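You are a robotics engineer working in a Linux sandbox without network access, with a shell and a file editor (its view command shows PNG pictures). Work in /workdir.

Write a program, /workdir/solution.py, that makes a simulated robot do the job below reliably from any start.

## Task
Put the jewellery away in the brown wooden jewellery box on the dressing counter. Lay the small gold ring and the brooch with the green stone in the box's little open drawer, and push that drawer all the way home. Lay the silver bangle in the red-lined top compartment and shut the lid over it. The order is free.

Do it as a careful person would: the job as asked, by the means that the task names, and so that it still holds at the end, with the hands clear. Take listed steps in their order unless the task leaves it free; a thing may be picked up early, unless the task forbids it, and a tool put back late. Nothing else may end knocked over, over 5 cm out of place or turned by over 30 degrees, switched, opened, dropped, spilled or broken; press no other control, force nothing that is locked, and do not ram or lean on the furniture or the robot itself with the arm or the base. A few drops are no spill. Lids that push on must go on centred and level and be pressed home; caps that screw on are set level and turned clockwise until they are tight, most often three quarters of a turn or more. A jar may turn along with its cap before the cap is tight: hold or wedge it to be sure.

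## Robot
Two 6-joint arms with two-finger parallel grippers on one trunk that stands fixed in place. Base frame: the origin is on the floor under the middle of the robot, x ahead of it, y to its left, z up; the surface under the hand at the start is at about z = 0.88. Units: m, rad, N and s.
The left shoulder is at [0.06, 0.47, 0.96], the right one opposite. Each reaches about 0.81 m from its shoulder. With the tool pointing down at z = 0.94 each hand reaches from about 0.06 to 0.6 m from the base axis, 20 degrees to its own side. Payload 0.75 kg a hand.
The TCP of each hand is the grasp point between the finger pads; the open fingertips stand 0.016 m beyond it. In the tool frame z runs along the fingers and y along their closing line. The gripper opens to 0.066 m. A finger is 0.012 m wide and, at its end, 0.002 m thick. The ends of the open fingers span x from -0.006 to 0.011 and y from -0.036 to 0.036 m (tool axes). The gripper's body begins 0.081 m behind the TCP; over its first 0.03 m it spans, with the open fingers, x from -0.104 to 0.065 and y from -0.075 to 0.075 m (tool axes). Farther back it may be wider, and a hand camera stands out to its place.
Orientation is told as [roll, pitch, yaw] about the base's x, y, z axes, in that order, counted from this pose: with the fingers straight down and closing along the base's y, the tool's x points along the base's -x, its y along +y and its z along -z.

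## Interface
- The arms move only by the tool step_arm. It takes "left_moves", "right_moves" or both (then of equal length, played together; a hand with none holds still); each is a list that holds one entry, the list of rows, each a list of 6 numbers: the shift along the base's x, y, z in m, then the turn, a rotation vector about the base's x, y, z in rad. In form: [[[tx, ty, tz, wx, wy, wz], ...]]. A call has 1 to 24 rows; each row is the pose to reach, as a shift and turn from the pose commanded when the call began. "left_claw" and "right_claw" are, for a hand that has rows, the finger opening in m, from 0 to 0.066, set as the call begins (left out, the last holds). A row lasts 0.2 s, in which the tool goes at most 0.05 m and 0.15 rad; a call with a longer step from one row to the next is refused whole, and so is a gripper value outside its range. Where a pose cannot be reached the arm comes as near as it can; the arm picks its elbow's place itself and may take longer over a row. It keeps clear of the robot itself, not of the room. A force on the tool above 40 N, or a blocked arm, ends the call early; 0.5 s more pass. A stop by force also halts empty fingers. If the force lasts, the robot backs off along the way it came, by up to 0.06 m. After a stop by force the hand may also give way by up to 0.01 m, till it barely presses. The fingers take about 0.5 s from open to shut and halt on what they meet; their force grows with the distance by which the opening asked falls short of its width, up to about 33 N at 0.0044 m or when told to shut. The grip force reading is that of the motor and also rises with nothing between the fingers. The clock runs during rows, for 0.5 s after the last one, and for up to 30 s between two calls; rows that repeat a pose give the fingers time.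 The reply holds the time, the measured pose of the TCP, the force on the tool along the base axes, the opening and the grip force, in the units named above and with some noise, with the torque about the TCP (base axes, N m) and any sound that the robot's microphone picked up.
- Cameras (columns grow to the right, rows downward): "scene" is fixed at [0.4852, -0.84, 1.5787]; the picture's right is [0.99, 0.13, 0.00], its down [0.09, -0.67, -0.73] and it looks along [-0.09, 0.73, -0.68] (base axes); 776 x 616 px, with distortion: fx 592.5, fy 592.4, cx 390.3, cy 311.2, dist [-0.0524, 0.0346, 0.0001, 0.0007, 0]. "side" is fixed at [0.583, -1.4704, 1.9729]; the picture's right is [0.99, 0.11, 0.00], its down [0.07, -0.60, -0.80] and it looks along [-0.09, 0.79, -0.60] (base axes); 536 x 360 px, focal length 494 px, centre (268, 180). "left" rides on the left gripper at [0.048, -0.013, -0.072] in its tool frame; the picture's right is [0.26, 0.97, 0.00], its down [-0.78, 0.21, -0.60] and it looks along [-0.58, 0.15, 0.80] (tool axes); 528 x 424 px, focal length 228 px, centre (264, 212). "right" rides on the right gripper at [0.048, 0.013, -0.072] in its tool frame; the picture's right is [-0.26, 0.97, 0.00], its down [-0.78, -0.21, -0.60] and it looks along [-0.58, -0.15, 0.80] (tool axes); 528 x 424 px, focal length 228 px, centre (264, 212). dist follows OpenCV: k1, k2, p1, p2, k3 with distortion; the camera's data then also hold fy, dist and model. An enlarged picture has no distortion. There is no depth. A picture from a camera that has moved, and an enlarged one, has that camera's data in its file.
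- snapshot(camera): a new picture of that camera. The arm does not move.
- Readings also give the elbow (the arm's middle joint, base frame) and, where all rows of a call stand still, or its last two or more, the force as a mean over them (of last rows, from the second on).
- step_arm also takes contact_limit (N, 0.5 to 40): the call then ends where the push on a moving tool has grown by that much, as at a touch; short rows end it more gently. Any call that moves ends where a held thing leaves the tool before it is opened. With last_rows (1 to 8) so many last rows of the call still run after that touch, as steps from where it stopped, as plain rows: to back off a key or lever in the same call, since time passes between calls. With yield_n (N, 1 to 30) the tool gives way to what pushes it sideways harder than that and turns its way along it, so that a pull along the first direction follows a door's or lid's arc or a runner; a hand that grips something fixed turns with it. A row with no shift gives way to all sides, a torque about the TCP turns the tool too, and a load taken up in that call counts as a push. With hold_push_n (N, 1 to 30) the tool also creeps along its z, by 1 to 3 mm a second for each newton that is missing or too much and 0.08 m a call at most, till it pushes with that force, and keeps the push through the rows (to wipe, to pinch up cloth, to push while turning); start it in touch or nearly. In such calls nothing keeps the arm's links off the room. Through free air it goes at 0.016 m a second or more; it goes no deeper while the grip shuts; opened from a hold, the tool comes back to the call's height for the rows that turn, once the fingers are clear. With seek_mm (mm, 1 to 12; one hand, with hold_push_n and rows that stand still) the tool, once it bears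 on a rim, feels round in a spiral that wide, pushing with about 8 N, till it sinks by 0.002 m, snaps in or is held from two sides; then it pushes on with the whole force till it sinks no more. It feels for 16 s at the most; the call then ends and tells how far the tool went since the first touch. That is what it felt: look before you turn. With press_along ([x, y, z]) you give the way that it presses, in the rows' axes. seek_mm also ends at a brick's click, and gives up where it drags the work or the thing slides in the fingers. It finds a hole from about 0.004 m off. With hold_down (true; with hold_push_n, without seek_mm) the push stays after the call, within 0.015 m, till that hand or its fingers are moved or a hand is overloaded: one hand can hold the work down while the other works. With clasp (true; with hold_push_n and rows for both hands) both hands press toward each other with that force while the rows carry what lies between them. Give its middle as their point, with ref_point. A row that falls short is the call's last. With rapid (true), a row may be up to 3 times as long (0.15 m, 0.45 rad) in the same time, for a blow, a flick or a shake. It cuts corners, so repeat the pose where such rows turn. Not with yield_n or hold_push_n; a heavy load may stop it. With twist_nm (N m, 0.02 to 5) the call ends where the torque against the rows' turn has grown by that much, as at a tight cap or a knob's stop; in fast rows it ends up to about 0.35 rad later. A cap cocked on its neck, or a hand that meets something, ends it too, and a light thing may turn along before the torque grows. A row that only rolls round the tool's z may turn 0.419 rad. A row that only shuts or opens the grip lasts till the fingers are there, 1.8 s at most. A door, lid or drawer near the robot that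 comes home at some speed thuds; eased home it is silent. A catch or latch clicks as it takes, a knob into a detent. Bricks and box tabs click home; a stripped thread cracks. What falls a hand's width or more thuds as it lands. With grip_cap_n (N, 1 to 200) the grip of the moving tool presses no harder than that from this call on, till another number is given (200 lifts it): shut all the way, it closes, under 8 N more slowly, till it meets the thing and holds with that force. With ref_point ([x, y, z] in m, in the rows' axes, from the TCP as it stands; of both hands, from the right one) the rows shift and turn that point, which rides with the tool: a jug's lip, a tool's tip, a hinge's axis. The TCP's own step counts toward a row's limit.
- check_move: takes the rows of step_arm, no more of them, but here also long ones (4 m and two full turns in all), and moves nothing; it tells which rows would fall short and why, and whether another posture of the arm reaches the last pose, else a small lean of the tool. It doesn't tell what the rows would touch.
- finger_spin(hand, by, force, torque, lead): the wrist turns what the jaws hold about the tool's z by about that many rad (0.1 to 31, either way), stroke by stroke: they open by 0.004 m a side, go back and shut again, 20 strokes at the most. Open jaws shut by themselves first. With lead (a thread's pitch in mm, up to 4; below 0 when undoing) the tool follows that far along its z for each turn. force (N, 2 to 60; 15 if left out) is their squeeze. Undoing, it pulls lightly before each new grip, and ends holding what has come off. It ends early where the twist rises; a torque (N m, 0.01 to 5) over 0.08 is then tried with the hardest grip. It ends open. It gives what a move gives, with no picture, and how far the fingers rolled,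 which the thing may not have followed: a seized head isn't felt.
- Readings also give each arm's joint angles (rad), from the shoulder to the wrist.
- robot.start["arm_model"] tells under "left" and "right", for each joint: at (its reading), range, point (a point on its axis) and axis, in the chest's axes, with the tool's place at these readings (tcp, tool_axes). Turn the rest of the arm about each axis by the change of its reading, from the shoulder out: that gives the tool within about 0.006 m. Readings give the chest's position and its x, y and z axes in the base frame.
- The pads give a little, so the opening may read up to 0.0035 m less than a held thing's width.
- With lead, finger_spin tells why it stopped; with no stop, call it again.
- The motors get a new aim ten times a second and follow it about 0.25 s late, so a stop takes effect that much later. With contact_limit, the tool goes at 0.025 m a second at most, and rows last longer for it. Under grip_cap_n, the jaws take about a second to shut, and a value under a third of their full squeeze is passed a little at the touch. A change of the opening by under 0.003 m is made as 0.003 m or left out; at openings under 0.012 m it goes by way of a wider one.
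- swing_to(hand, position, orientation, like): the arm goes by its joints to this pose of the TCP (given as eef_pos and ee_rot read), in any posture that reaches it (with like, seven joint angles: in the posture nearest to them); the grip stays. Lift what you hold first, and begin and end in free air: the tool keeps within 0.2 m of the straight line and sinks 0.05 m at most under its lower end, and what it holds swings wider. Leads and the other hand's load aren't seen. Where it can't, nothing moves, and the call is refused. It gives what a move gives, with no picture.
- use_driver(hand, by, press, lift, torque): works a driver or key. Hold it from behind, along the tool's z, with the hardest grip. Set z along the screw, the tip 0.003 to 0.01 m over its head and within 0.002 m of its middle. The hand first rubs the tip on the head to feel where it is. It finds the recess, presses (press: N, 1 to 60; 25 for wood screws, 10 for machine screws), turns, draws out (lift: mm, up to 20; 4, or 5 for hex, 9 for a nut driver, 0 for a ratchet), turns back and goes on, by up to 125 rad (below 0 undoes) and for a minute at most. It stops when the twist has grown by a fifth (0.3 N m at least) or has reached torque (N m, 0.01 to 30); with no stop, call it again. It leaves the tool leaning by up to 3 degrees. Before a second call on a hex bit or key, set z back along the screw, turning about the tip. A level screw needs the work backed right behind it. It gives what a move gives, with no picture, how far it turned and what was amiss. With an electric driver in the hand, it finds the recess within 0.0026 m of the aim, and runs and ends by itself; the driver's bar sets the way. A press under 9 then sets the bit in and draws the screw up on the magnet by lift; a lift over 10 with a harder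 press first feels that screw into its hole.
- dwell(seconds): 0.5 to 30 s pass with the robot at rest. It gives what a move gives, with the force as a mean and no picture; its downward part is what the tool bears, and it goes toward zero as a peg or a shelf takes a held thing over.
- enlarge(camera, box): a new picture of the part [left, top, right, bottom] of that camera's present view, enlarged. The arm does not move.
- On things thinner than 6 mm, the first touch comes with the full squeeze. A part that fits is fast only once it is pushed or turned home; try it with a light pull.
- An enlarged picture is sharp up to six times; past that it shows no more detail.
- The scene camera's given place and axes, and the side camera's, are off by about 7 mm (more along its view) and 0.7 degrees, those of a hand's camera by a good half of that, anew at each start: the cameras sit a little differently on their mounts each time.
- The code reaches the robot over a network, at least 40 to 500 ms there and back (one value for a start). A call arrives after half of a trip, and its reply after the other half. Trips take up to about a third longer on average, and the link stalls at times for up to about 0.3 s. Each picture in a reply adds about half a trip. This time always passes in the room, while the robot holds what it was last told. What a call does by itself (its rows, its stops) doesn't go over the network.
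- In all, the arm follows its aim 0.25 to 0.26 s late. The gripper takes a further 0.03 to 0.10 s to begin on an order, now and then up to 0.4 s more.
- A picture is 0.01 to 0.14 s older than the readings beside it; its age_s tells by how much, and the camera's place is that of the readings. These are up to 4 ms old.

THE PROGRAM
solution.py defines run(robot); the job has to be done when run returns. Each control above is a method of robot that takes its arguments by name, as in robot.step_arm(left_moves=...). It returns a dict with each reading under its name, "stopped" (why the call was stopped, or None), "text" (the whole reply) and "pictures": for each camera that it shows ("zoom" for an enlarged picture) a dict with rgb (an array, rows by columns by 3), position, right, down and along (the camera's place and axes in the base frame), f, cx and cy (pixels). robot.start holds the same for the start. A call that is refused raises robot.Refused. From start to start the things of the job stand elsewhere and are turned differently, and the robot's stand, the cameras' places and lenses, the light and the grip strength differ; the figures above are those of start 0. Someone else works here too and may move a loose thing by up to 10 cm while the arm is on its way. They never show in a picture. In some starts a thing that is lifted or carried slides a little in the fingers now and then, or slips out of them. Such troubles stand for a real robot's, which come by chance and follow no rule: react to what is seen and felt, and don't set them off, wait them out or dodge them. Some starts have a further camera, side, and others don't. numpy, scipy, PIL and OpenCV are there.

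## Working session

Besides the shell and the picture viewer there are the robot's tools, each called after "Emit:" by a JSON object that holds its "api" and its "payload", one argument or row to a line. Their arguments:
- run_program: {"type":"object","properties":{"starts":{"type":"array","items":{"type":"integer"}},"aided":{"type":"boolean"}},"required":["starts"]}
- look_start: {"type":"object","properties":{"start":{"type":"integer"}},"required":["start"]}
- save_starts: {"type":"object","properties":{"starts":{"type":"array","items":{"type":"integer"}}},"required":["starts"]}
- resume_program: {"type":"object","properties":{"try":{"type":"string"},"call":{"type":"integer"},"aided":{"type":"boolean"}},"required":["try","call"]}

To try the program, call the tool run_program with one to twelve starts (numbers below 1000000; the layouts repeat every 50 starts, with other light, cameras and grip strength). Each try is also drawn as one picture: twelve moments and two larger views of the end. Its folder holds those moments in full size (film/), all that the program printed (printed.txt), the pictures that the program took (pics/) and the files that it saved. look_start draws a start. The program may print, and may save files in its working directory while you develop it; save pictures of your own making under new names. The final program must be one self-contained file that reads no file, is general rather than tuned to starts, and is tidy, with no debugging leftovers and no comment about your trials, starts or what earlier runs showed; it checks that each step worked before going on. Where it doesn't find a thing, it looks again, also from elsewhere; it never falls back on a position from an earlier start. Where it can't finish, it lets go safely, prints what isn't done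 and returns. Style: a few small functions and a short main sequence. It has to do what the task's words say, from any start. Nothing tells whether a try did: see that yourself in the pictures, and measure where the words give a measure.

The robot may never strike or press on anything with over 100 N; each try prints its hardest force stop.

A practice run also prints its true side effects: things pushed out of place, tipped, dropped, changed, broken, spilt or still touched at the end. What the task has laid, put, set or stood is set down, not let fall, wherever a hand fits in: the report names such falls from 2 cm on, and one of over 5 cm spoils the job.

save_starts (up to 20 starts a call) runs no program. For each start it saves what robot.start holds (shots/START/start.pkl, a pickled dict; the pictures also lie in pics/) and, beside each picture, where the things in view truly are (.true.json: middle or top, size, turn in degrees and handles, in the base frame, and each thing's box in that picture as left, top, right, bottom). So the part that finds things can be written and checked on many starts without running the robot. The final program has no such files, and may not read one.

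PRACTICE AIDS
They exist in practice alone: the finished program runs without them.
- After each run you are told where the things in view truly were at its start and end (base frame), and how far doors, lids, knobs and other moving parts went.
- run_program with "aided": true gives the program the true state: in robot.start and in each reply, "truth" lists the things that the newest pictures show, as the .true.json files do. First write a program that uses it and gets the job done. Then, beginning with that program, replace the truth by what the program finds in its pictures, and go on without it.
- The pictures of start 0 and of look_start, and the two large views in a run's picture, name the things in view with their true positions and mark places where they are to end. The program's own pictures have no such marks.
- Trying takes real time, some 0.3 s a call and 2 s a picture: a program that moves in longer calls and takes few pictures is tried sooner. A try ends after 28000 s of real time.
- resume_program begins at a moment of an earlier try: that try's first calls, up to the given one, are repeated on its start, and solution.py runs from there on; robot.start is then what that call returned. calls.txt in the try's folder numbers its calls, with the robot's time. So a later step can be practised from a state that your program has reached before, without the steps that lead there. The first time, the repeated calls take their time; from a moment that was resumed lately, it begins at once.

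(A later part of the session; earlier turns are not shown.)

```bash
cd /workdir; cat src/80_steps.py src/90_main.py
```

```text
# ---------------------------------------------------------------- handling the pieces

def travel(arm, room, q):
    arm.move(find_path(arm, room, q), 0.7 if arm.load else 1.0, learn=False)


def feel(arm, p, R, way, beyond):
    """Advance along a way, in small steps from short of p, till the tip stalls. Returns where it then rests."""
    arm.go(p - 0.01 * way, R)
    for depth in np.arange(-0.007, beyond, 0.003):
        before = (arm.pose()[0] - p) @ way
        arm.move([arm.joints(p + depth * way, R)], learn=False)
        reached = (arm.pose()[0] - p) @ way
        bears = way[2] < 0 and arm.lifting_torque > 4.5 and depth - reached > 0.0015
        if reached - before < 0.0015 and (bears or depth - reached > 0.006):
            return p + reached * way
    raise Trouble("the fingers met nothing")


def touch_down(arm, p, R):
    """Lower the tip to the surface near p and leave it there without pressing. Returns where that is."""
    p = feel(arm, p, R, -UP, 0.018)
    arm.move([arm.q], learn=False)
    return p


def sight(view, kind, place, reach):
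    """Where a piece rests, near a place and at its height, or None."""
    found = spot_piece(view, kind, place + kind.half * UP, (reach, reach))
    found = [spot for score, spot in found if score > 0.25 and norm((spot - place)[:2]) < reach]
    return found[0] - kind.half * UP if found else None


def check_hold(arm):
    kind = arm.load.kind
    if not kind.width - 0.006 < arm.opening < kind.width + 0.004:
        raise Trouble(f"the {kind.name} is not in the hand")


def take(arm, room, kind, place, middle, R):
    """Pick a piece up from about a place. The hand follows it by sight all the way down, and feels for the surface."""
    def tip():
        return resting_tip(kind, place, R, middle)

    def follow():
        seen = sight(arm.look(), kind, place, 0.018)
        if seen is None:
            raise Trouble(f"the {kind.name} is not where it was")
        return seen

    arm.grip(kind.width + SPARE)
    travel(arm, room, arm.joints(tip() + HOVER * UP, R))
    place = follow()
    for _ in range(4):
        arm.go(tip() + 0.016 * UP, R, 0.002)
        before, place = place, follow()
        if norm(place - before) > 0.004:
            continue
        place = place + touch_down(arm, tip(), R) - tip()
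        seen = sight(arm.look(), kind, place, 0.018)
        place = place if seen is None else seen
        off = np.abs((tip() - arm.pose()[0]) @ R)
        if off[0] < 0.003 and off[1] < 0.0045:
            break
        arm.lift(0.016)
    else:
        raise Trouble(f"the fingers do not get round the {kind.name}")
    p, R_now = arm.pose()
    arm.grip(0.0)
    arm.load = Load(kind, np.r_[0, middle[1], 0] + (place + kind.half * UP - p) @ R_now * [1, 0, 1], R_now.T)
    check_hold(arm)
    arm.lift(HOVER)
    check_hold(arm)


def check_load(arm, view):
    """See how the piece sits in the fingers, in case it has slid."""
    check_hold(arm)
    load = arm.load
    own = replace(view, p=(arm.lens - load.middle) @ load.axes, R=load.axes.T @ arm.lens_axes)
    seen = sight(own, load.kind, -load.kind.half * UP, 0.012)
    if seen is not None:
        load.middle = load.middle + load.axes @ (seen * [1, 1, 0]) * [1, 0, 1]


def let_go(arm):
    width, arm.load = arm.load.kind.width, None
    arm.grip(width + SPARE)
    arm.lift(HOVER + 0.02)
    arm.grip(OPEN)


def set_on_counter(arm, room, places):
    """Set the piece in the hand down on one of the places. Returns that place."""
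    place, R, askew = choose_laying(arm, room, places)
    p = resting_tip(arm.load.kind, place, R, arm.load.middle, askew)
    travel(arm, room, arm.joints(p + HOVER * UP, R))
    check_hold(arm)
    touch_down(arm, p, R)
    let_go(arm)
    return place


def lay_in_box(arm, room, places):
    """Lower the piece in the hand to one of the places, finding the box anew on the way. Returns that place."""
    place, R, askew = choose_laying(arm, room, places)
    local = room.box.local(place)

    def tip():
        return resting_tip(arm.load.kind, room.box.world(local), R, arm.load.middle, askew)

    travel(arm, room, arm.joints(tip() + (HOVER + 0.025) * UP, R))
    for height in (HOVER + 0.005, 0.018):
        view = arm.look()
        check_load(arm, view)
        room.box = arm.see_box(view, [room.box])
        arm.go(tip() + height * UP, R, 0.0015)
    arm.go(tip() + 0.005 * UP, R, 0.0025, 2)
    check_hold(arm)
    let_go(arm)
    return room.box.world(local)


# ---------------------------------------------------------------- shutting the box

STRADDLE = 0.042


def astride_lid(box, angle, across, R):
    """Where the tip is when the lid's edge, at that angle, leans on the end of the front finger."""
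    edge = box.world(HINGE + np.stack(np.broadcast_arrays(0.1015 * np.cos(angle), across, 0.1015 * np.sin(angle)), -1))
    forth = R[..., 1] * np.sign(R[..., 1] @ box.axes[:, 0])[..., None]
    return edge + 0.012 * R[..., 2] - STRADDLE / 2 * forth


def choose_lid_hold(arms, room):
    """The arm, the place across the lid and the tool's axes for the whole swing."""
    box, across = room.box, np.array([-0.05, 0, 0.05])[:, None]
    lean, side, pitch = grid(np.radians([15, 22, 30, 37]), [-np.pi / 2, np.pi / 2], TILTS).T
    R = box.axes @ about(1, lean) @ about(2, side) @ about(1, pitch) @ DOWN
    costs = 15 * np.abs(across) + (pitch / 0.6) ** 2 + ((lean - 0.45) / 0.2) ** 2
    for angle in np.linspace(box.lid, 0.25, 3):
        p = astride_lid(box, angle, across, R)
        costs = costs + np.array([rate(arm, room.having(replace(box, lid=0)), p, np.broadcast_to(R, p.shape + (3,)), STRADDLE)
                                  for arm in arms])
    which, place, best = cheapest(costs, "shut the lid")
    return arms[which], across[place, 0], R[best]


def lower_lid(arm, room, across, R):
    """Swing the lid down between the fingers: the rear one pushes it, and the front one keeps it from falling."""
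    box = room.box
    start = astride_lid(box, box.lid - 0.13, across, R)
    arm.grip(STRADDLE)
    travel(arm, room, arm.joints(start - 0.045 * R[:, 2], R))
    arm.go(start - 0.03 * R[:, 2], R)
    arm.go(start, R, tries=2)
    path = [astride_lid(box, angle, across, R) for angle in np.linspace(box.lid - 0.13, 0.17, 12)]
    arm.move([arm.joints(p, R) for p in path], 0.15, learn=False)
    arm.move([arm.joints(path[-1] + 0.014 * box.axes[:, 0], R)], 0.03, learn=False)
    room.box = replace(box, lid=0.0)
    arm.lift(HOVER)


def beside_drawer(box, across, R):
    """Where the tip of the shut fingers is as they touch the drawer's face, so far across from its middle."""
    fingers = finger_points(0, 0.004).reshape(-1, 3) @ np.swapaxes(box.axes.T @ R, -1, -2)
    out = -np.where(fingers[..., 2] < 0.013, fingers[..., 0], 0).min(-1)
    return box.world(np.stack(np.broadcast_arrays(FRONT + box.drawer + out, across, 0.021), -1))


def choose_drawer_push(arm, room):
    """The cost, the place across the drawer's face, and the tool's axes at the start and at the end of the push."""
    across, R = np.array([-0.055, -0.025, 0.025, 0.055])[:, None], TURNS.reshape(-1, 3, 3)
    shut, out = room.having(replace(room.box, drawer=0)), room.box.axes[:, 0]
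    starts, ends = (rate(arm, state, beside_drawer(state.box, across, R) + 0.009 * out,
                         np.broadcast_to(R, (len(across),) + R.shape), 0) for state in (room, shut))
    costs = ends + 0.5 * np.minimum(starts, 10) + 15 * np.abs(across) + 2 * (1 + R[:, 2, 2])
    place, last = np.unravel_index(costs.argmin(), costs.shape)
    first = (starts[place] + (Rotation.from_matrix(R @ R[last].T).magnitude() / 0.4) ** 2).argmin()
    return ends[place, last] + starts[place, first], (across[place, 0], R[first], R[last])


def drawer_path(arm, box, across, first, last):
    """Joint angles that push the drawer from where it stands to nearly home."""
    shares = np.linspace(0, max(1 - 0.008 / max(box.drawer, 1e-3), 0), 7)
    turns = turn(shares[:, None] * Rotation.from_matrix(last @ first.T).as_rotvec()) @ first
    return np.array([arm.joints(beside_drawer(replace(box, drawer=(1 - share) * box.drawer), across, R), R)
                     for share, R in zip(shares, turns)])


def choose_hold_down(arm, room, across):
    """The cost, the point on the shut lid and the tool's axes for holding the box down, in line with the push."""
    spots = grid([-0.028, 0, 0.028], np.linspace(-0.06, 0.06, 5), [LID_TOP])
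    toward = np.arctan2(*(room.box.world(0 * UP) - arm.base)[1::-1])
    yaw, lean, spin = grid(toward + np.radians([-40, -20, 0, 20, 40]), np.radians(np.arange(0, 76, 12.5)), YAWS[::3]).T
    R = about(2, yaw) @ about(1, -lean) @ about(2, spin) @ DOWN
    p = room.box.world(spots)[:, None] + 0.005 * np.sin(lean)[:, None] * UP
    costs = rate(arm, room, p + 0.01 * UP, np.broadcast_to(R, p.shape + (3,)), 0) + 0.5 * lean ** 2
    costs += 20 * np.abs(spots[:, 1:2] - across) + 15 * norm(spots[:, :2])[:, None]
    spot, best = np.unravel_index(costs.argmin(), costs.shape)
    return costs.min(), (p[spot, best], R[best])


def choose_shutting(arms, room):
    """The arm that pushes the drawer, how it does that, and how the other one holds the box."""
    options = []
    for arm in arms:
        cost, push = choose_drawer_push(arm, room)
        shared = room.shared_with(arm, drawer_path(arm, room.box, *push)[[0, -1]])
        more, hold = choose_hold_down(arm.other, shared, push[0]) if np.isfinite(cost) else (0, None)
        options.append((cost + more, arm, push, hold))
    return options[cheapest(np.array([option[0] for option in options]), "shut the drawer")[0]][1:]


def hold_down(arm, room, p, R):
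    """Press the lid home with the shut fingers and keep pressing, so that the box cannot slide."""
    arm.grip(0.0)
    travel(arm, room, arm.joints(p + HOVER * UP, R))
    rest = feel(arm, p, R, -UP, 0.02)
    arm.move([arm.joints(rest - 0.006 * UP, R)], learn=False)


def push_drawer(arm, room, across, first, last):
    def start():
        return beside_drawer(room.box, across, first) + 0.008 * room.box.axes[:, 0]

    arm.grip(0.0)
    travel(arm, room, arm.joints(start() + (HOVER + 0.01) * UP, first))
    room.box = arm.see_box(arm.look(), [room.box])
    arm.go(start() + 0.02 * UP, first)
    arm.go(start(), first)
    arm.move(drawer_path(arm, room.box, across, first, last), 0.15, learn=False)
    room.box = replace(room.box, drawer=0.0)
    home, out = beside_drawer(room.box, across, last), room.box.axes[:, 0]
    feel(arm, home, last, -out, 0.018)
    arm.move([arm.joints(home + 0.015 * out + z * UP, last) for z in (0, HOVER)], 0.4, learn=False)


# ---------------------------------------------------------------- the job

PIECES = (BANGLE, BROOCH, RING)
SURE = {BANGLE: 0.42, BROOCH: 0.2, RING: 0.45}


def search(view, box, kind, around, taken):
    """Where a piece lies near a point, on the counter or in or on the box, away from the places taken; or None."""
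    found = []
    for height in (0.002, DRAWER_FLOOR, LID_TOP if box.lid < 0.1 else TOP_FLOOR):
        if height < 0.005 or box.distance(around) < 0.1:
            for score, spot in spot_piece(view, kind, np.r_[around[:2], COUNTER + height + kind.half], (0.13, 0.13)):
                rests = abs(box.height_under(spot) - height) < 0.004 and (height > 0.005 or box.distance(spot) > kind.radius - 0.004)
                if rests and score > SURE[kind] and all(norm(spot - other) > 0.02 for other in taken):
                    found.append((score, spot - kind.half * UP))
    return max(found, key=lambda pair: pair[0])[1] if found else None


class Job:
    """What is known: the room, where the loose pieces were last seen, and where in the box the others lie."""

    def __init__(self, robot):
        self.robot, self.arms = robot, [Arm(robot, "right"), Arm(robot, "left")]
        self.arms[0].other, self.arms[1].other = self.arms[::-1]
        self.room, self.loose, self.laid = None, {}, {}

    def park(self, arm):
        if not arm.parked:
            arm.move(find_path(arm, self.room, arm.rest) if self.room else [arm.rest], learn=False)

    def fixed_view(self):
        for arm in self.arms:
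            self.park(arm)
        return make_view(self.robot.snapshot(camera="scene")["pictures"]["scene"])

    def survey(self):
        """Find the box, and at first the clutter, with the fixed camera."""
        view = self.fixed_view()
        like = self.room.box if self.room else Box(0, 0, 0)
        box, share = fit_box(view, search_box(view, like))
        for other in (replace(like, lid=0.0), replace(like, lid=LID_UP), replace(like, drawer=0.03)):
            if share < 0.75:
                box, share = max((box, share), fit_box(view, search_box(view, other)), key=lambda fit: fit[1])
        if share < 0.45:
            raise Trouble("the box is not to be seen")
        self.room = self.room.having(box) if self.room else Room(view, box)

    def inspect_box(self, arm, guesses=()):
        box = self.room.box
        arm.grip(OPEN)
        travel(arm, self.room, viewpoint(arm, self.room, box.world([0.03, 0, 0.04]), (0.26, 0.33, 0.4), box.axes @ [0.2, 0, 0.98]))
        view = arm.look()
        self.room.box = arm.see_box(view, [box, *guesses])
        return arm.place_view(view, arm.error)

    def use(self, arm):
        """Get the other arm out of the way, and let this one learn where it is."""
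        self.park(arm.other)
        if not arm.knows_box:
            self.inspect_box(arm)

    def leads(self, kind):
        """Places worth a close look for a piece: where it was, what the fixed camera takes for jewellery, the rest."""
        if kind in self.loose:
            yield self.loose[kind]
        view, middle = self.fixed_view(), np.array([0.47, 0, COUNTER + 0.007])
        found = [pair for other in PIECES if other not in self.laid
                 for pair in spot_piece(view, other, middle, (0.25, 0.65), 0.0015)[:3]]
        yield from (spot for _, spot in sorted(found, key=lambda pair: -pair[0]))
        yield self.room.box.world([0, 0, 0])
        yield from grid(self.room.front + np.array([0.12, 0.28]), [-0.4, -0.2, 0, 0.2, 0.4], [COUNTER])

    def look_at(self, place):
        arm = min(self.arms, key=lambda arm: norm(arm.base - place) + 0.15 * arm.parked)
        self.use(arm)
        if norm(self.room.box.local(place)[:2] - [0.03, 0]) < 0.09:
            return self.inspect_box(arm)
        toward = (arm.base - place) * [0.5, 0.5, 0] + UP
        arm.grip(OPEN)
        travel(arm, self.room, viewpoint(arm, self.room, place, (0.2, 0.26, 0.34), toward / norm(toward)))
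        return arm.look()

    def find(self, kind):
        """Look with a hand till a piece is seen, noting the others that lie about. Returns that view."""
        visited = []
        for lead in self.leads(kind):
            if all(norm(lead - other) > 0.08 for other in visited[1:]):
                visited.append(lead)
                view, box = self.look_at(lead), self.room.box
                seen = {other: search(view, box, other, lead, [box.world(p) for p in self.laid.values()])
                        for other in PIECES if other not in self.laid}
                seen = {other: place for other, place in seen.items() if place is not None}
                self.loose.update(seen)
                if kind in seen:
                    self.room.flatten(seen)
                    return view
        raise Trouble(f"the {kind.name} is not to be seen")

    def stow(self, kind):
        """Bring a piece into the box, by way of the counter if need be, and see it lying there."""
        for _ in range(4):
            view, room = self.find(kind), self.room
            if is_home(room.box, kind, self.loose[kind]):
                self.laid[kind] = room.box.local(self.loose.pop(kind))
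                return
            others = [place for other, place in self.loose.items() if other is not kind]
            arm, middle, R, spot = choose_grip(self.arms, room, kind, self.loose[kind], view, homes(room.box, kind, self.laid), others)
            self.use(arm)
            take(arm, room, kind, self.loose[kind], middle, R)
            if spot is None:
                self.loose[kind] = lay_in_box(arm, room, homes(room.box, kind, self.laid))
            else:
                self.loose[kind] = set_on_counter(arm, room, spot[None])
        raise Trouble(f"the {kind.name} does not get into the box")

    def shut_lid(self):
        if self.room.box.lid > 0.35:
            arm, *how = choose_lid_hold(self.arms, self.room)
            self.use(arm)
            lower_lid(arm, self.room, *how)
            self.inspect_box(arm, [replace(self.room.box, lid=angle) for angle in (0.3, LID_UP)])
        if self.room.box.lid > 0.35:
            raise Trouble("the lid is still open")

    def shut_drawer(self):
        """One hand pushes the drawer while the other holds the box down by its lid."""
        for arm in sorted(self.arms, key=lambda arm: arm.parked):
            self.use(arm)
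        arm, push, hold = choose_shutting(self.arms, self.room)
        self.park(arm)
        hold_down(arm.other, self.room, *hold)
        push_drawer(arm, self.room, *push)
        arm.other.lift(HOVER)
        self.use(arm)
        self.inspect_box(arm, [replace(self.room.box, drawer=out) for out in (0.012, 0.03, DRAWER_OUT)])
        if self.room.box.drawer > 0.003 or self.room.box.lid > 0.07:
            raise Trouble("the drawer or the lid is not home")

    def back_off(self):
        """Raise the hands, and set down on the counter what one of them still holds."""
        for arm in self.arms:
            if not arm.parked:
                arm.lift(HOVER)
            if arm.load and arm.opening > 0.003:
                kind, arm.load.kind = arm.load.kind, replace(arm.load.kind, width=arm.opening + 0.001)
                self.loose[kind] = set_on_counter(arm, self.room, staging_places(self.room, [arm], self.loose.values()))
            arm.load = None

    def attempt(self, step):
        """Do a step, after a trouble again from a fresh look. Tells whether it was done."""
        for number in range(6):
            try:
                if number:
                    self.back_off()
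                if number or not self.room:
                    self.survey()
                step()
                return True
            except (Trouble, self.robot.Refused) as trouble:
                print(f"Trouble: {trouble}.")
        return False

    def withdraw(self):
        self.back_off()
        for arm in self.arms:
            self.park(arm)


def run(robot):
    job = Job(robot)
    steps = {f"lay the {kind.name} in the box": partial(job.stow, kind) for kind in PIECES}
    steps.update({"shut the lid": job.shut_lid, "shut the drawer": job.shut_drawer})
    for arm in job.arms:
        arm.reset_aim()
    for name in list(steps):
        if not job.attempt(steps[name]):
            break
        del steps[name]
    job.withdraw()
    print("Not done: " + "; ".join(steps) + "." if steps else "The jewellery is put away.")
```

```bash
cd /workdir; cat devsol.py tracer.py dev.py exp.py; ls runs; ls runs/009*start14 runs/009*start14/pics | head -80
```

```text
import sys,shutil,importlib.util; sys.path.insert(0,'/workdir')
import dev,traceback
def load(path):
    sp=importlib.util.spec_from_file_location('sol',path);m=importlib.util.module_from_spec(sp);sys.modules['sol']=m;sp.loader.exec_module(m);return m
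def run(robot):
    shutil.copy('/workdir/sol.py','sol_used.py');sol=load('sol_used.py');r=dev.Logged(robot)
    load_trace=importlib.util.spec_from_file_location('tr','/workdir/tracer.py');t=importlib.util.module_from_spec(load_trace);load_trace.loader.exec_module(t)
    t.install(sol,r,open('trace.txt','w'))
    try: sol.run(r)
    except Exception: print(traceback.format_exc()[-900:])
"""wraps sol's functions to write a trace (dev only)"""
import numpy as np,time,traceback,pickle
def install(sol,r,out):
    np.set_printoptions(precision=1,suppress=True,linewidth=220)
    mm=lambda v:(np.asarray(v)*1e3).round(1)
    def log(*a): print('%3d %5.1f'%(r.n,r.last['clock']),*a,file=out,flush=True)
    def wrap(o,name,after=None,before=None):
        if not hasattr(o,name): return
        f=getattr(o,name)
        def g(*a,**k):
            if before: before(*a,**k)
            try: v=f(*a,**k)
            except sol.Trouble as t:
                if not hasattr(t,'told'): log('TROUBLE in',name,t);t.told=1
                raise
            if after: after(v,*a,**k)
            return v
        setattr(o,name,g)
    def tr(name):
        t=r.truth.get(name);return '' if not t else ('T',mm(t['centre']),'tilt %s'%t.get('tilt'),t.get('now',''))
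    def trbox():
        T=r.truth
        if 'jewellery box' not in T: return ''
        return 'T',mm(T['jewellery box']['centre'][:2]),(T['jewellery box']['yaw']-90)%360,T.get('jewellery box drawer',{}).get('now'),T.get('jewellery box lid',{}).get('now')
    def box(b): return mm([b.x,b.y]),'yaw %.1f drawer %.1f lid %.1f'%(np.degrees(b.yaw)%360,b.drawer*1e3,np.degrees(b.lid))
    def ang(R):
        y,p,x=sol.Rotation.from_matrix(R@sol.DOWN).as_euler('ZXY',degrees=True);return '(yaw %.0f roll %.0f pitch %.0f)'%(y,p,x)
    st={'shares':[],'spots':[]}
    def heard(v,a,*x,**k):
        for l in r.last['text'].split('\n'):
            if l.startswith('heard'): log('HEARD',l)
    wrap(sol.Arm,'send',heard)
    wrap(sol.Arm,'move',lambda v,a,path,*x,**k:log('    mv',a.name[0],len(path),'tip',mm(a.pose()[0]),'e',mm(a.pose()[0]-a.pose(path[-1])[0]),'F',np.round(r.last[a.name+'_contact_force']),'tq %.1f bend %.2f'%(a.lifting_torque,a.q[2])))
    wrap(sol.Arm,'grip',lambda v,a,w:w or log('    grip',a.opening,r.last[a.name+'_finger_force']))
    wrap(sol.Arm,'see_box',lambda v,a,*x,**k:log('  see_box',a.name[0],st['shares'],'dtip',mm(a.pose()[0]-st['p']),*box(v),*trbox()),lambda a,*x,**k:st.update(p=a.pose()[0],shares=[]))
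    wrap(sol,'fit_outline',lambda v,*a,**k:st['shares'].append(round(float(v[2]),2)))
    wrap(sol,'fit_box',lambda v,*a,**k:log('box',*box(v[0]),'share %.2f'%v[1],*trbox()))
    wrap(sol,'spot_piece',lambda v,*a,**k:st['spots'].extend(v))
    top=lambda:[(round(s,2),mm(p).round().astype(int).tolist()) for s,p in sorted(st['spots'],key=lambda x:-x[0])[:2]]
    clear=lambda *a,**k:st.update(spots=[])
    wrap(sol,'search',lambda v,view,b,kind,*a:log('  search',kind.name,None if v is None else mm(v),top(),*tr(kind.name)),clear)
    wrap(sol,'sight',lambda v,view,kind,place,*a:log('  sight',kind.name,None if v is None else mm(v-place),top()[:1],*tr(kind.name)),clear)
    wrap(sol,'feel',lambda v,a,p,*x,**k:log('  feel off',mm(v-p)))
    wrap(sol,'cheapest',lambda v,c,what:c.min()>2.5 and log('  cost',what,'%.1f'%c.min()))
    wrap(sol,'take',lambda v,a,*x:log('took',mm(a.load.middle),a.opening),lambda a,room,kind,place,middle,R:log('TAKE',a.name,kind.name,mm(place),mm(middle[1]),ang(R)))
    wrap(sol,'choose_laying',lambda v,a,room,*x:log('LAY',a.name,mm(v[0]),'local',mm(room.box.local(v[0])),ang(v[1]),'askew %.0f'%np.degrees(v[2])))
    wrap(sol,'push_drawer',None,lambda a,room,across,f,l:log('DRAWER',a.name,across,ang(f),ang(l)))
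    wrap(sol,'hold_down',None,lambda a,room,p,R:log('HOLD',a.name,mm(room.box.local(p)),ang(R)))
    wrap(sol,'lower_lid',None,lambda a,room,across,R:log('LID',a.name,across,ang(R)))
    for n in('find_path','lay_in_box','set_on_counter','check_hold'): wrap(sol,n)
    for n in('survey','stow','shut_lid','shut_drawer','find'): wrap(sol.Job,n)
    def keep(job,*a):
        for o in(job,*job.arms): o.robot=None
        pickle.dump(job,open('ck_%03d.pkl'%r.n,'wb'))
        for o in(job,*job.arms): o.robot=r
    wrap(sol.Job,'attempt',None,keep)
"""development harness: logs every call so a run can be replayed offline"""
import pickle,zlib,time,numpy as np
class Logged:
    def __init__(s,robot):
        s._r=robot;s.start=robot.start;s.Refused=robot.Refused;s._f=open('calls.pkl','wb');s.n=0;s.last=robot.start;s.truth={}
        s._put('start',{},robot.start)
    def _put(s,name,kw,o):
        pickle.dump((name,kw,o),s._f);s._f.flush()
        if isinstance(o,dict):
            if 'clock' in o: s.last=o
            for t in o.get('truth') or []: s.truth[t['name']]=t
    def __getattr__(s,name):
        f=getattr(s._r,name)
        def call(**kw):
            try:o=f(**kw)
            except s.Refused as e:
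                s._put(name,kw,str(e));raise
            s.n+=1;s._put(name,kw,o);return o
        return call
def calls(run):
    f=open(f'/workdir/runs/{run}/calls.pkl','rb');out=[]
    while True:
        try:out.append(pickle.load(f))
        except EOFError:return out
class End(BaseException):pass
class Replay:
    class Refused(Exception):pass
    def __init__(s,run):
        s.c=calls(run);s.start=s.c[0][2];s.n=0;s.last=s.start;s.truth={t['name']:t for t in s.start.get('truth') or []}
    def __getattr__(s,name):
        def call(**kw):
            s.n+=1
            if s.n>=len(s.c) or s.c[s.n][0]!=name: raise End(f'{s.n} {name}')
            o=s.c[s.n][2]
            if isinstance(o,str): raise s.Refused(o)
            if 'clock' in o: s.last=o
            for t in o.get('truth') or []: s.truth[t['name']]=t
            return o
        return call
import sys; sys.path.insert(0,'/workdir')
import importlib.util,numpy as np,dev
def load(path):
    sp=importlib.util.spec_from_file_location('sol',path);m=importlib.util.module_from_spec(sp);sys.modules['sol']=m;sp.loader.exec_module(m);return m
def rebuild(run,n,robot):
    """replay an old run's own code up to call n, hand its Job the live robot"""
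    sol=load(f'/workdir/runs/{run}/sol_used.py');r=dev.Replay(run);r.c=r.c[:n+1];J=[]
    init=sol.Job.__init__
    def i2(s,*a): init(s,*a);J.append(s)
    sol.Job.__init__=i2
    try: sol.run(r)
    except dev.End: pass
    job=J[0];job.robot=robot
    for a in job.arms: a.robot=robot
    return sol,job
003_start0
004_start0
004_start11
004_start8
005_start0
006_start28
006_start7
007_start0
007_start14
007_start7
008_start14
009_start0
009_start14
009_start22
runs/009_start14:
__pycache__
calls.pkl
calls.txt
ck_002.pkl
ck_041.pkl
ck_070.pkl
ck_109.pkl
ck_121.pkl
film
film.png
pics
printed.txt
sol_used.py
solution.py
trace.txt

runs/009_start14/pics:
000_left.json
000_left.png
000_right.json
000_right.png
000_scene.json
000_scene.png
000_side.json
000_side.png
006_scene.json
006_scene.png
007_scene.json
007_scene.png
011_right.json
011_right.png
014_right.json
014_right.png
019_right.json
019_right.png
021_right.json
021_right.png
028_right.json
028_right.png
034_right.json
034_right.png
040_right.json
040_right.png
050_right.json
050_right.png
054_right.json
054_right.png
058_right.json
058_right.png
061_right.json
061_right.png
068_right.json
068_right.png
074_right.json
074_right.png
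076_right.json
076_right.png
086_right.json
086_right.png
089_right.json
089_right.png
093_right.json
093_right.png
095_right.json
095_right.png
102_right.json
102_right.png
105_right.json
105_right.png
113_right.json
113_right.png
118_right.json
118_right.png
121_right.json
121_right.png
130_right.json
130_right.png
144_right.json
144_right.png
```

```bash
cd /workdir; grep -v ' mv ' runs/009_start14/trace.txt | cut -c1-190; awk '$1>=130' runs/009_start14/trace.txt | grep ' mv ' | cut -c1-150
```

```text
  5   6.6 box [350.   -4.4] yaw 209.6 drawer 59.3 lid 85.0 share 0.99 T [353. -17.] 210.0 0.06 85.0
  9  17.1   see_box r [0.94] dtip [-1.9  7.1  1.9] [349.9  -4.7] yaw 209.8 drawer 60.0 lid 85.0 T [353. -17.] 210.0 0.06 85.0
 12  21.5   search bangle [ 509.6 -351.3  882. ] [(0.81, [510, -351, 886]), (0.46, [622, -145, 886])] T [ 510. -360.  888.] tilt 0 
 12  21.5   search brooch [ 501.7 -244.6  882. ] [(0.88, [502, -245, 885]), (0.07, [499, -197, 885])] T [ 502. -257.  887.] tilt 0 
 12  21.5   search ring [ 524.7 -283.8  882. ] [(0.97, [525, -284, 885]), (0.5, [503, -241, 885])] T [ 525. -295.  887.] tilt 0 
 12  21.5 TAKE right bangle [ 509.6 -351.3  882. ] 32.0 (yaw 150 roll 0 pitch 15)
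 15  32.4   sight bangle [-2.1  5.7  0. ] [(0.48, [508, -346, 886])] T [ 510. -360.  888.] tilt 0 
 17  33.7   sight bangle [-0.7 -0.4  0. ] [(0.51, [507, -346, 886])] T [ 510. -360.  888.] tilt 0 
 21  37.4   feel off [0.  0.  4.2]
 23  38.3   sight bangle [0.2 1.4 0. ] [(0.43, [507, -345, 891])] T [ 510. -360.  888.] tilt 0 
 24  39.8     grip 0.0071 25.3
 25  41.2 took [-0. 32. -3.] 0.0071
 25  41.2 LAY right [359.9 -22.  919. ] local [ 0. 20. 39.] (yaw -150 roll 0 pitch 22) askew 7
 28  49.9   sight bangle None [(0.1, [10, -54, 0])] T [363. -29. 983.] tilt 7 
 28  49.9   see_box r [0.81] dtip [1.7 0.4 0.3] [349.3  -4.9] yaw 209.8 drawer 60.0 lid 85.0 T [353. -17.] 210.0 0.06 85.0
 33  54.2   sight bangle None [(0.09, [0, 2, 0])] T [360. -32. 964.] tilt 7 
 33  54.2   see_box r [0.89] dtip [-0.3  0.2 -0.3] [349.4  -5. ] yaw 209.7 drawer 60.0 lid 85.0 T [353. -17.] 210.0 0.06 85.0
 41  64.2   see_box r [0.94] dtip [ 0.1 -0.2  1.5] [349.5  -4.6] yaw 209.7 drawer 59.4 lid 85.0 T [353. -17.] 210.0 0.06 85.0
 41  64.2   search bangle [358.7 -19.5 919. ] [(0.51, [369, -17, 896]), (0.5, [359, -20, 924])] T [362. -31. 923.] tilt 0 
 41  64.2   search brooch None [(0.15, [357, -49, 885]), (0.14, [354, -48, 894])] T [ 502. -257.  887.] tilt 0 
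 41  64.2   search ring None [(0.3, [357, 5, 922]), (0.3, [232, 2, 885])] T [ 525. -295.  887.] tilt 0 
 44  75.2   search brooch [ 499.9 -244.6  882. ] [(0.98, [500, -245, 885]), (0.08, [481, -129, 885])] T [ 502. -257.  887.] tilt 0 
 44  75.2   search ring [ 523.6 -283.7  882. ] [(0.98, [524, -284, 885]), (0.45, [502, -242, 885])] T [ 525. -295.  887.] tilt 0 
 44  75.2 TAKE right brooch [ 499.9 -244.6  882. ] 0.0 (yaw 135 roll -0 pitch 8)
 47  88.5   sight brooch [-2.2  0.4  0. ] [(0.75, [498, -244, 885])] T [ 502. -257.  887.] tilt 0 
 50  90.6   sight brooch [0.2 0.4 0. ] [(0.87, [498, -244, 885])] T [ 502. -257.  887.] tilt 0 
 54  94.2   feel off [0.  0.  5.3]
 56  95.0   sight brooch [ 0.7 -2.8  0. ] [(0.92, [498, -247, 890])] T [ 502. -257.  887.] tilt 0 
 57  97.0     grip 0.0334 24.9
 58  98.4 took [ 2.7  0.  -1.8] 0.0334
 58  98.4 LAY right [273.8 -24.8 891. ] local [ 75.7 -20.   11. ] (yaw -150 roll 0 pitch 8) askew 0
 60 105.8   sight brooch [ 0.3 -0.8  0. ] [(0.6, [0, -1, 0])] T [277. -35. 952.] tilt 0 
 60 105.8   see_box r [0.89] dtip [ 0.2 -0.  -1.2] [349.4  -4.7] yaw 209.9 drawer 60.0 lid 85.0 T [353. -17.] 210.0 0.06 85.0
 62 107.8   sight brooch [-2.2  1.4  0. ] [(0.55, [-2, 1, 0])] T [276. -36. 932.] tilt 0 
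 62 107.8   see_box r [0.91] dtip [ 0.1 -0.3 -0.6] [349.3  -4.7] yaw 209.9 drawer 59.8 lid 85.0 T [353. -17.] 210.0 0.06 85.0
 70 118.4   see_box r [0.94] dtip [-0.6  0.4  1.7] [349.6  -4.7] yaw 209.8 drawer 59.4 lid 85.0 T [353. -17.] 209.0 0.06 85.0
 70 118.4   search brooch [276.3 -23.4 891. ] [(0.46, [276, -23, 894]), (0.46, [277, -23, 885])] T [280. -34. 894.] tilt 0 
 70 118.4   search ring None [(0.37, [413, -2, 885]), (0.32, [410, -4, 894])] T [ 526. -295.  887.] tilt 0 
 73 124.4   search ring [ 523.7 -283.2  882. ] [(0.99, [524, -283, 885]), (0.18, [657, -189, 885])] T [ 526. -295.  887.] tilt 0 
 73 124.4 TAKE right ring [ 523.7 -283.2  882. ] 0.0 (yaw -15 roll 0 pitch -15)
 76 133.8   sight ring [ 2.3 -4.   0. ] [(1.0, [526, -287, 885])] T [ 526. -295.  887.] tilt 0 
 78 135.1   sight ring [ 0.5 -0.1  0. ] [(1.0, [526, -287, 885])] T [ 526. -295.  887.] tilt 0 
 82 138.6   feel off [0.  0.  5.6]
 84 139.5   sight ring [-3.5  2.4  0. ] [(1.0, [523, -285, 891])] T [ 526. -295.  887.] tilt 0 
 87 141.8   sight ring [-0.4 -0.1  0. ] [(1.0, [522, -285, 891])] T [ 526. -295.  887.] tilt 0 
 92 146.4   feel off [ 0.   0.  -0.2]
 94 147.3   sight ring [0.7 0.5 0. ] [(0.99, [523, -284, 890])] T [ 526. -295.  887.] tilt 0 
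 95 148.8     grip 0.0223 25.0
 96 150.2 took [-0.6  0.  -1.4] 0.0223
 96 150.2 LAY right [298.8 -68.4 891. ] local [75.7 30.  11. ] (yaw 30 roll 0 pitch -15) askew 0
 98 156.3   sight ring [-1.5  0.8  0. ] [(0.45, [-2, 1, 0])] T [303. -78. 948.] tilt 3 
 98 156.3   see_box r [0.82] dtip [-1.3 -0.3 -1.6] [350.   -4.7] yaw 210.0 drawer 58.7 lid 85.0 T [353. -17.] 209.0 0.06 85.0
101 158.9   sight ring [1.4 0.4 0. ] [(0.43, [1, 0, 0])] T [307. -78. 929.] tilt 2 
101 158.9   see_box r [0.74] dtip [ 0.2  0.3 -0. ] [349.8  -4.8] yaw 209.8 drawer 58.6 lid 85.0 T [353. -17.] 209.0 0.06 85.0
109 169.6   see_box r [0.94] dtip [-0.2  0.4  1.4] [349.9  -5. ] yaw 210.1 drawer 60.0 lid 85.0 T [353. -17.] 209.0 0.06 85.0
109 169.6   search ring [302.7 -68.2 891. ] [(0.71, [304, -68, 885]), (0.7, [303, -68, 894])] T [305. -79. 894.] tilt 0 
109 169.6 LID right 0.0 (yaw -60 roll 30 pitch 8)
121 193.5   see_box r [0.89, 0.62, 0.4] dtip [ 0.6 -0.2 -1.1] [349.6  -5. ] yaw 209.8 drawer 59.0 lid 0.1 T [353. -17.] 209.0 0.06 -0.0
125 204.5   see_box l [0.89] dtip [-4.   9.2 -0.6] [349.7  -5.1] yaw 209.9 drawer 60.0 lid 0.0 T [353. -17.] 209.0 0.06 -0.0
125 204.5 HOLD left [ 0.   0.  79.6] (yaw -56 roll -17 pitch -18)
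126 211.2     grip 0.0 19.7
132 219.0   feel off [0.  0.  2.2]
133 219.8 DRAWER right -0.025 (yaw -150 roll 0 pitch 30) (yaw -150 roll 0 pitch 30)
134 221.3     grip 0.0 19.5
137 234.2   see_box r [0.96] dtip [-0.3 -1.4  0.1] [350.   -4.4] yaw 210.1 drawer 60.0 lid 0.0 T [353. -17.] 209.0 0.06 -0.0
148 246.6   feel off [2.6 1.5 0. ]
154 262.8   see_box r [0.92, 0.95, 0.56, 0.66] dtip [-1.5 -0.4 -0.1] [350.6  -4.1] yaw 208.9 drawer 0.1 lid 0.0 T [357. -15.] 208.0 0.0 -0.0
130 217.3     mv l 1 tip [350.   -4.6 962.1] e [ 0.3  0.6 -1.5] F [ 4. -5.  7.] tq 3.5 bend 0.96
131 218.2     mv l 1 tip [350.3  -5.2 961.9] e [ 0.6 -0.1  1.3] F [ 10. -10.  15.] tq 7.5 bend 0.97
132 219.0     mv l 1 tip [350.5  -5.6 961.8] e [ 0.8 -0.5  4.2] F [11. -8. 16.] tq 8.2 bend 0.97
133 219.8     mv l 1 tip [350.6  -5.9 961.8] e [ 0.9 -0.8  6. ] F [10. -9. 17.] tq 8.5 bend 0.97
136 234.2     mv r 4 tip [231.6 -43.4 947.2] e [-0.9  0.3  1.2] F [ -2. -15.  -3.] tq -1.5 bend 1.68
138 236.0     mv r 1 tip [231.1 -42.5 923.1] e [-1.8  0.8  2.1] F [0. 3. 6.] tq 2.4 bend 1.72
139 237.0     mv r 1 tip [232.  -42.7 901.8] e [-0.9  0.7  0.8] F [-1.  3.  7.] tq 2.9 bend 1.75
140 239.8     mv r 7 tip [280.6 -11.3 898.1] e [-4.2  2.  -2.9] F [-10. -18.  -1.] tq -1.3 bend 1.57
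141 240.8     mv r 1 tip [283.  -14.3 898.3] e [-0.2 -0.  -2.7] F [ 4. 15. -3.] tq -0.8 bend 1.57
142 241.6     mv r 1 tip [283.3 -14.  899.3] e [-2.4 -1.2 -1.7] F [-5. -5. -9.] tq -4.7 bend 1.57
143 242.5     mv r 1 tip [286.5 -11.1 899.8] e [-1.8  0.1 -1.2] F [-10. -18.  -1.] tq -1.3 bend 1.55
144 243.3     mv r 1 tip [288.9  -8.8 899.5] e [-2.   0.9 -1.5] F [-10. -18.  -1.] tq -1.3 bend 1.54
145 244.1     mv r 1 tip [288.7  -7.5 897.7] e [-4.8  0.8 -3.3] F [-12. -20.  -2.] tq -1.6 bend 1.53
146 245.0     mv r 1 tip [289.1  -5.1 897.4] e [-7.   1.6 -3.6] F [-12. -21.  -1.] tq -1.7 bend 1.52
147 245.8     mv r 1 tip [290.3  -3.3 897.4] e [-8.4  1.9 -3.6] F [-13. -21.  -3.] tq -2.4 bend 1.51
148 246.6     mv r 1 tip [291.2  -2.2 896.4] e [-10.1   1.5  -4.6] F [-15. -21.  -1.] tq -1.4 bend 1.51
149 248.3     mv r 2 tip [279.5 -15.8 935.8] e [ 0.7  1.  -0.2] F [-0. -1. -9.] tq -3.9 bend 1.53
150 249.7     mv l 1 tip [352.   -6.1 994.1] e [ 1.3 -0.2 -2.7] F [ 0.  1. -7.] tq -3.3 bend 0.87
151 258.0     mv l 4 tip [ 181.9  633.7 1133.2] e [-2.8 -3.7  4.9] F [6. 7. 6.] tq 0.0 bend 1.60
153 262.8     mv r 4 tip [ 279.4  -51.4 1075.8] e [ 0.3 -1.6  3. ] F [  0.  -2. -10.] tq -4.0 bend 1.33
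155 266.4     mv r 1 tip [ 276.8  -52.9 1110.6] e [-0.2 -0.8 -0.8] F [ -5. -15. -10.] tq -1.8 bend 1.21
157 274.3     mv r 4 tip [ 185.2 -619.7 1136.1] e [-2.   2.2  4.9] F [ 6. -6.  9.] tq 0.7 bend 1.60
```

```bash
cd /workdir; grep -v ' mv ' runs/009_start22/trace.txt | cut -c1-190
```

```text
  5   7.3 box [326.3 178.3] yaw 31.0 drawer 60.0 lid 85.0 share 0.83 T [314. 184.] 32.0 0.06 85.0
  7  13.4   cost look there 5.4
  9  18.3   see_box r [0.92] dtip [ 8.5  0.2 -7.2] [326.3 178.2] yaw 31.3 drawer 59.0 lid 84.5 T [314. 184.] 32.0 0.06 85.0
 12  22.7   search bangle [ 564.4 -272.2  882. ] [(0.75, [564, -272, 886]), (0.42, [639, -164, 886])] T [ 560. -260.  888.] tilt 0 
 12  22.7   search brooch [ 558.9 -168.3  882. ] [(0.87, [559, -168, 885]), (0.06, [514, -201, 885])] T [ 552. -157.  887.] tilt 0 
 12  22.7   search ring [ 580.6 -206.8  882. ] [(0.95, [581, -207, 885]), (0.54, [560, -164, 885])] T [ 575. -195.  887.] tilt 0 
 12  22.7   cost take the bangle 5.4
 12  22.7 TAKE right bangle [ 564.4 -272.2  882. ] -32.0 (yaw 30 roll 0 pitch -15)
 15  32.3   sight bangle [0.1 6.6 0. ] [(0.62, [565, -266, 886])] T [ 560. -260.  888.] tilt 0 
 17  33.5   sight bangle [0.5 0.5 0. ] [(0.43, [565, -265, 886])] T [ 560. -260.  888.] tilt 0 
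 23  38.8   feel off [ 0.   0.  -0.3]
 25  39.6   sight bangle [-0.6  0.4  0. ] [(0.27, [564, -265, 886])] T [ 560. -260.  888.] tilt 0 
 26  41.0     grip 0.0071 33.1
 27  42.4 took [  1.3 -32.   -3.6] 0.007
 27  42.4 LAY right [324.   0. 880.] local [ -94.6 -151.1    0. ] (yaw 105 roll 0 pitch -15) askew 0
 33  52.1   feel off [0.  0.  0.6]
 40  59.4   search bangle [322.2  -1.9 882. ] [(0.72, [322, -2, 886]), (0.52, [321, -2, 896])] T [315.   3. 884.] tilt 0 
 40  59.4   search brooch None [] T [ 552. -157.  887.] tilt 0 
 40  59.4   search ring None [(0.17, [326, 104, 885]), (0.16, [281, 139, 922])] T [ 575. -195.  887.] tilt 0 
 44  80.6   see_box l [0.86] dtip [11.5 -7.9  5.7] [326.2 178.4] yaw 31.3 drawer 60.0 lid 84.7 T [314. 184.] 32.0 0.06 85.0
 44  80.6 TAKE left bangle [322.2  -1.9 882. ] -32.0 (yaw 165 roll 0 pitch 15)
 48  91.1   sight bangle [ 5.9 -1.1  0. ] [(0.56, [328, -3, 886])] T [315.   3. 884.] tilt 0 
 50  92.5   sight bangle [ 2.1 -3.2  0. ] [(0.32, [330, -6, 886])] T [315.   3. 884.] tilt 0 
 54  96.2   feel off [0. 0. 6.]
 56  97.0   sight bangle None [(0.21, [331, -9, 892])] T [315.   3. 884.] tilt 0 
 57  98.4     grip 0.008 33.6
 58  99.8 took [ -1.9 -32.   -3.9] 0.008
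 58  99.8 LAY left [336.6 161.3 919. ] local [ -0. -20.  39.] (yaw 30 roll 0 pitch 22) askew 7
 61 111.5   sight bangle None [(0.07, [51, 26, 0])] T [324. 166. 983.] tilt 8 
 61 111.5   see_box l [0.75] dtip [-0.8 -0.1 -1.9] [326.5 178.6] yaw 31.3 drawer 60.0 lid 85.0 T [314. 184.] 32.0 0.06 85.0
 64 113.9   sight bangle None [(0.06, [51, 13, 0])] T [322. 167. 964.] tilt 8 
 64 113.9   see_box l [0.82] dtip [-0.3 -0.1 -0.6] [326.5 178.6] yaw 31.2 drawer 60.0 lid 85.0 T [314. 184.] 32.0 0.06 85.0
 72 123.5   see_box l [0.89] dtip [0.9 0.  0.8] [326.2 178.6] yaw 31.2 drawer 60.0 lid 85.0 T [314. 184.] 32.0 0.06 85.0
 72 123.5   search bangle [332.2 160.3 919. ] [(0.6, [325, 153, 896]), (0.53, [332, 160, 924])] T [320. 166. 923.] tilt 0 
 72 123.5   search brooch None [(0.18, [299, 267, 922]), (0.16, [342, 177, 885])] T [ 552. -157.  887.] tilt 0 
 72 123.5   search ring None [(0.35, [420, 244, 894]), (0.35, [421, 244, 885])] T [ 575. -195.  887.] tilt 0 
 76 136.5   search brooch [ 560.2 -167.   882. ] [(0.95, [560, -167, 885]), (0.05, [592, -56, 885])] T [ 552. -157.  887.] tilt 0 
 76 136.5   search ring [ 581.6 -205.5  882. ] [(0.94, [582, -206, 885]), (0.56, [561, -164, 885])] T [ 575. -195.  887.] tilt 0 
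 76 136.5   cost take the brooch 5.7
 76 136.5 TAKE right brooch [ 560.2 -167.   882. ] 0.0 (yaw 45 roll 0 pitch -15)
 79 145.2   sight brooch [-1.7  1.8  0. ] [(0.98, [558, -165, 885])] T [ 552. -157.  887.] tilt 0 
 81 146.4   sight brooch [-0.3 -0.2  0. ] [(0.97, [558, -165, 885])] T [ 552. -157.  887.] tilt 0 
 86 150.5   feel off [ 0.   0.  -0.3]
 88 151.3   sight brooch [0.7 0.1 0. ] [(0.94, [559, -165, 885])] T [ 552. -157.  887.] tilt 0 
 89 152.6     grip 0.0342 33.2
 90 154.0 took [ 0.3  0.  -1.6] 0.0342
 90 154.0 LAY right [324.   0. 880.] local [ -94.5 -151.5    0. ] (yaw 45 roll 0 pitch -15) askew 0
 96 164.3   feel off [0. 0. 1.]
103 172.4   search brooch [325.2  -0.6 882. ] [(0.72, [325, -1, 885]), (0.69, [323, -3, 894])] T [316.   3. 883.] tilt 0 
103 172.4   search ring [327.6   2.1 882. ] [(0.84, [319, -12, 922]), (0.64, [326, -2, 894])] T [ 575. -195.  887.] tilt 0 
104 182.0 TAKE left brooch [325.2  -0.6 882. ] 0.0 (yaw -120 roll 0 pitch -7)
108 191.8   sight brooch [ 0.9 -4.5  0. ] [(0.96, [326, -5, 885])] T [316.   3. 883.] tilt 0 
111 193.7   sight brooch [ 1.  -0.3  0. ] [(0.99, [327, -5, 885])] T [316.   3. 883.] tilt 0 
115 197.0   feel off [0.  0.  2.9]
117 197.8   sight brooch [0.  1.5 0. ] [(0.99, [327, -4, 888])] T [316.   3. 883.] tilt 0 
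118 199.1     grip 0.0335 32.9
119 200.5 took [ 2.9  0.  -2.8] 0.0333
119 200.5 LAY left [405.  202.9 891. ] local [ 80. -20.  11.] (yaw -150 roll 0 pitch -8) askew 0
121 209.3   sight brooch [-1.5 -2.7  0. ] [(0.51, [-2, -3, 0])] T [391. 210. 948.] tilt 0 
121 209.3   see_box l [0.81] dtip [ 0.2 -0.1 -0.1] [326.1 178.6] yaw 31.3 drawer 58.6 lid 85.0 T [314. 184.] 32.0 0.06 85.0
124 211.8   sight brooch [1.2 2.1 0. ] [(0.47, [1, 2, 0])] T [396. 210. 930.] tilt 0 
124 211.8   see_box l [0.74] dtip [-0.1 -0.1 -0.6] [326.1 178.8] yaw 31.0 drawer 59.7 lid 85.0 T [314. 184.] 32.0 0.06 85.0
132 222.0   see_box l [0.76] dtip [-0.7 -0.2 -0.1] [326.4 178.8] yaw 31.4 drawer 60.0 lid 85.0 T [314. 184.] 32.0 0.06 85.0
132 222.0   search brooch [405.3 204.  891. ] [(0.79, [406, 203, 885]), (0.79, [405, 204, 894])] T [392. 209. 894.] tilt 0 
132 222.0   search ring None [(0.47, [407, 204, 922]), (0.41, [408, 202, 894])] T [ 575. -195.  887.] tilt 0 
135 227.5   search ring None [(0.2, [332, 101, 885]), (0.19, [330, 98, 894])] T [ 575. -195.  887.] tilt 0 
141 240.3   search ring [ 582.1 -205.3  882. ] [(0.96, [582, -205, 885]), (0.24, [661, -247, 885])] T [ 575. -195.  887.] tilt 0 
141 240.3   cost take the ring 5.5
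141 240.3 TAKE right ring [ 582.1 -205.3  882. ] 0.0 (yaw 30 roll 0 pitch -22)
144 246.8   sight ring [-1.8  1.1  0. ] [(1.0, [580, -204, 885])] T [ 575. -195.  887.] tilt 0 
146 247.9   sight ring [-0.3  0.1  0. ] [(1.0, [580, -204, 885])] T [ 575. -195.  887.] tilt 0 
153 254.0   feel off [ 0.   0.  -0.2]
155 254.8   sight ring [0.3 0.3 0. ] [(0.99, [580, -204, 885])] T [ 575. -195.  887.] tilt 0 
156 256.1     grip 0.0223 32.9
157 257.5 took [ 2.2  0.  -1.9] 0.0223
157 257.5 LAY right [324.   0. 880.] local [ -95.1 -151.4    0. ] (yaw 60 roll 0 pitch -22) askew 0
165 266.8   feel off [0.  0.  1.1]
172 274.6   search ring [328.7   2.3 882. ] [(0.99, [329, 2, 885]), (0.98, [327, -1, 894])] T [320.   7. 883.] tilt 0 
173 280.1 TAKE left ring [328.7   2.3 882. ] 0.0 (yaw -45 roll 0 pitch -8)
177 289.5   sight ring [ 3.8 -1.9  0. ] [(1.0, [332, 0, 885])] T [320.   7. 883.] tilt 0 
182 293.4   sight ring [ 0.3 -0.5  0. ] [(1.0, [333, 0, 885])] T [320.   7. 883.] tilt 0 
188 298.5   feel off [0.  0.  1.8]
190 299.3   sight ring [-0.9  0.5  0. ] [(1.0, [332, 0, 887])] T [320.   7. 883.] tilt 0 
191 300.6     grip 0.0236 32.9
192 302.0 took [ 0.3  0.  -2.4] 0.0236
192 302.0 LAY left [379.1 246.  891. ] local [80. 30. 11.] (yaw -150 roll 0 pitch -8) askew 0
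195 309.5   sight ring [-0.7  0.3  0. ] [(0.68, [-1, 0, 0])] T [366. 252. 951.] tilt 1 
195 309.5   see_box l [0.88] dtip [ 0.6  0.1 -0.6] [326.  178.8] yaw 31.4 drawer 58.9 lid 85.0 T [314. 184.] 32.0 0.06 85.0
197 311.0   sight ring [-0.7 -0.1  0. ] [(0.77, [-1, 0, 0])] T [365. 251. 932.] tilt 1 
197 311.0   see_box l [0.87] dtip [-0.  -0.1 -0.8] [325.8 178.9] yaw 31.5 drawer 58.6 lid 85.0 T [314. 184.] 32.0 0.06 85.0
205 321.7   see_box l [0.77] dtip [-0.3  0.1  1.4] [325.9 178.8] yaw 31.5 drawer 60.0 lid 85.0 T [314. 184.] 32.0 0.06 85.0
205 321.7   search ring None [(0.49, [379, 240, 922]), (0.48, [406, 203, 922])] T [364. 253. 894.] tilt 0 
211 334.4   see_box l [0.91] dtip [0.7 0.8 0.3] [325.6 178.5] yaw 31.4 drawer 60.0 lid 85.0 T [314. 184.] 32.0 0.06 85.0
211 334.4   search ring None [(0.62, [406, 205, 922]), (0.56, [407, 202, 894])] T [364. 253. 894.] tilt 0 
215 343.2   search ring None [(0.31, [229, 237, 922]), (0.27, [229, 257, 922])] T [364. 253. 894.] tilt 0 
218 346.2   search ring None [(0.2, [224, -70, 922]), (0.2, [217, -73, 894])] T [364. 253. 894.] tilt 0 
221 350.6   see_box l [0.76] dtip [-0.7 -1.2 -0.8] [325.8 179. ] yaw 31.5 drawer 60.0 lid 85.0 T [314. 184.] 32.0 0.06 85.0
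221 350.6   search ring [380.  245.9 891. ] [(0.5, [379, 247, 885]), (0.46, [380, 246, 894])] T [364. 253. 894.] tilt 0 
221 350.6 LID left 0.0 (yaw -59 roll -30 pitch 0)
227 366.5 HEARD heard: thud
231 371.6   see_box l [0.84, 0.44, 0.34] dtip [ 0.4  0.1 -0.3] [325.6 179. ] yaw 31.5 drawer 60.0 lid 0.2 T [314. 184.] 32.0 0.06 -0.0
232 378.4 HOLD right [  0.  -30.   81.3] (yaw -133 roll 0 pitch 50)
233 383.1     grip 0.0 24.9
240 395.2   feel off [0.  0.  2.9]
241 396.0 DRAWER left -0.025 (yaw -150 roll 0 pitch -30) (yaw -150 roll 0 pitch -30)
242 397.4     grip 0.0 25.9
245 403.7   see_box l [0.93] dtip [ 0.2  0.3 -0.6] [325.4 178.9] yaw 31.5 drawer 60.0 lid 0.1 T [314. 184.] 32.0 0.06 -0.0
255 414.8 HEARD heard: thud
261 419.5 TROUBLE in feel the fingers met nothing
268 442.7 box [305.  164.6] yaw 26.2 drawer 0.2 lid 0.0 share 0.84 T [295. 172.] 28.0 0.0 -0.0
268 442.7 HOLD right [-28.  -30.   80.5] (yaw -170 roll -25 pitch 28)
269 449.4     grip 0.0 25.6
276 460.8   feel off [0.  0.  2.6]
277 461.6 DRAWER left -0.025 (yaw -150 roll 0 pitch -30) (yaw -150 roll 0 pitch -30)
278 462.5     grip 0.0 26.3
281 473.3   see_box l [0.69, 0.72, 0.72] dtip [-0.4 -1.6  0.2] [305.2 165.3] yaw 26.4 drawer 0.0 lid 0.0 T [295. 172.] 28.0 0.0 0.2
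293 485.9   feel off [2.5 1.2 0. ]
300 510.7   see_box l [0.87, 0.72, 0.59, 0.54] dtip [ 0.2  0.  -1.4] [305.  165.4] yaw 26.8 drawer 0.0 lid 0.1 T [294. 172.] 28.0 0.0 -0.0
```

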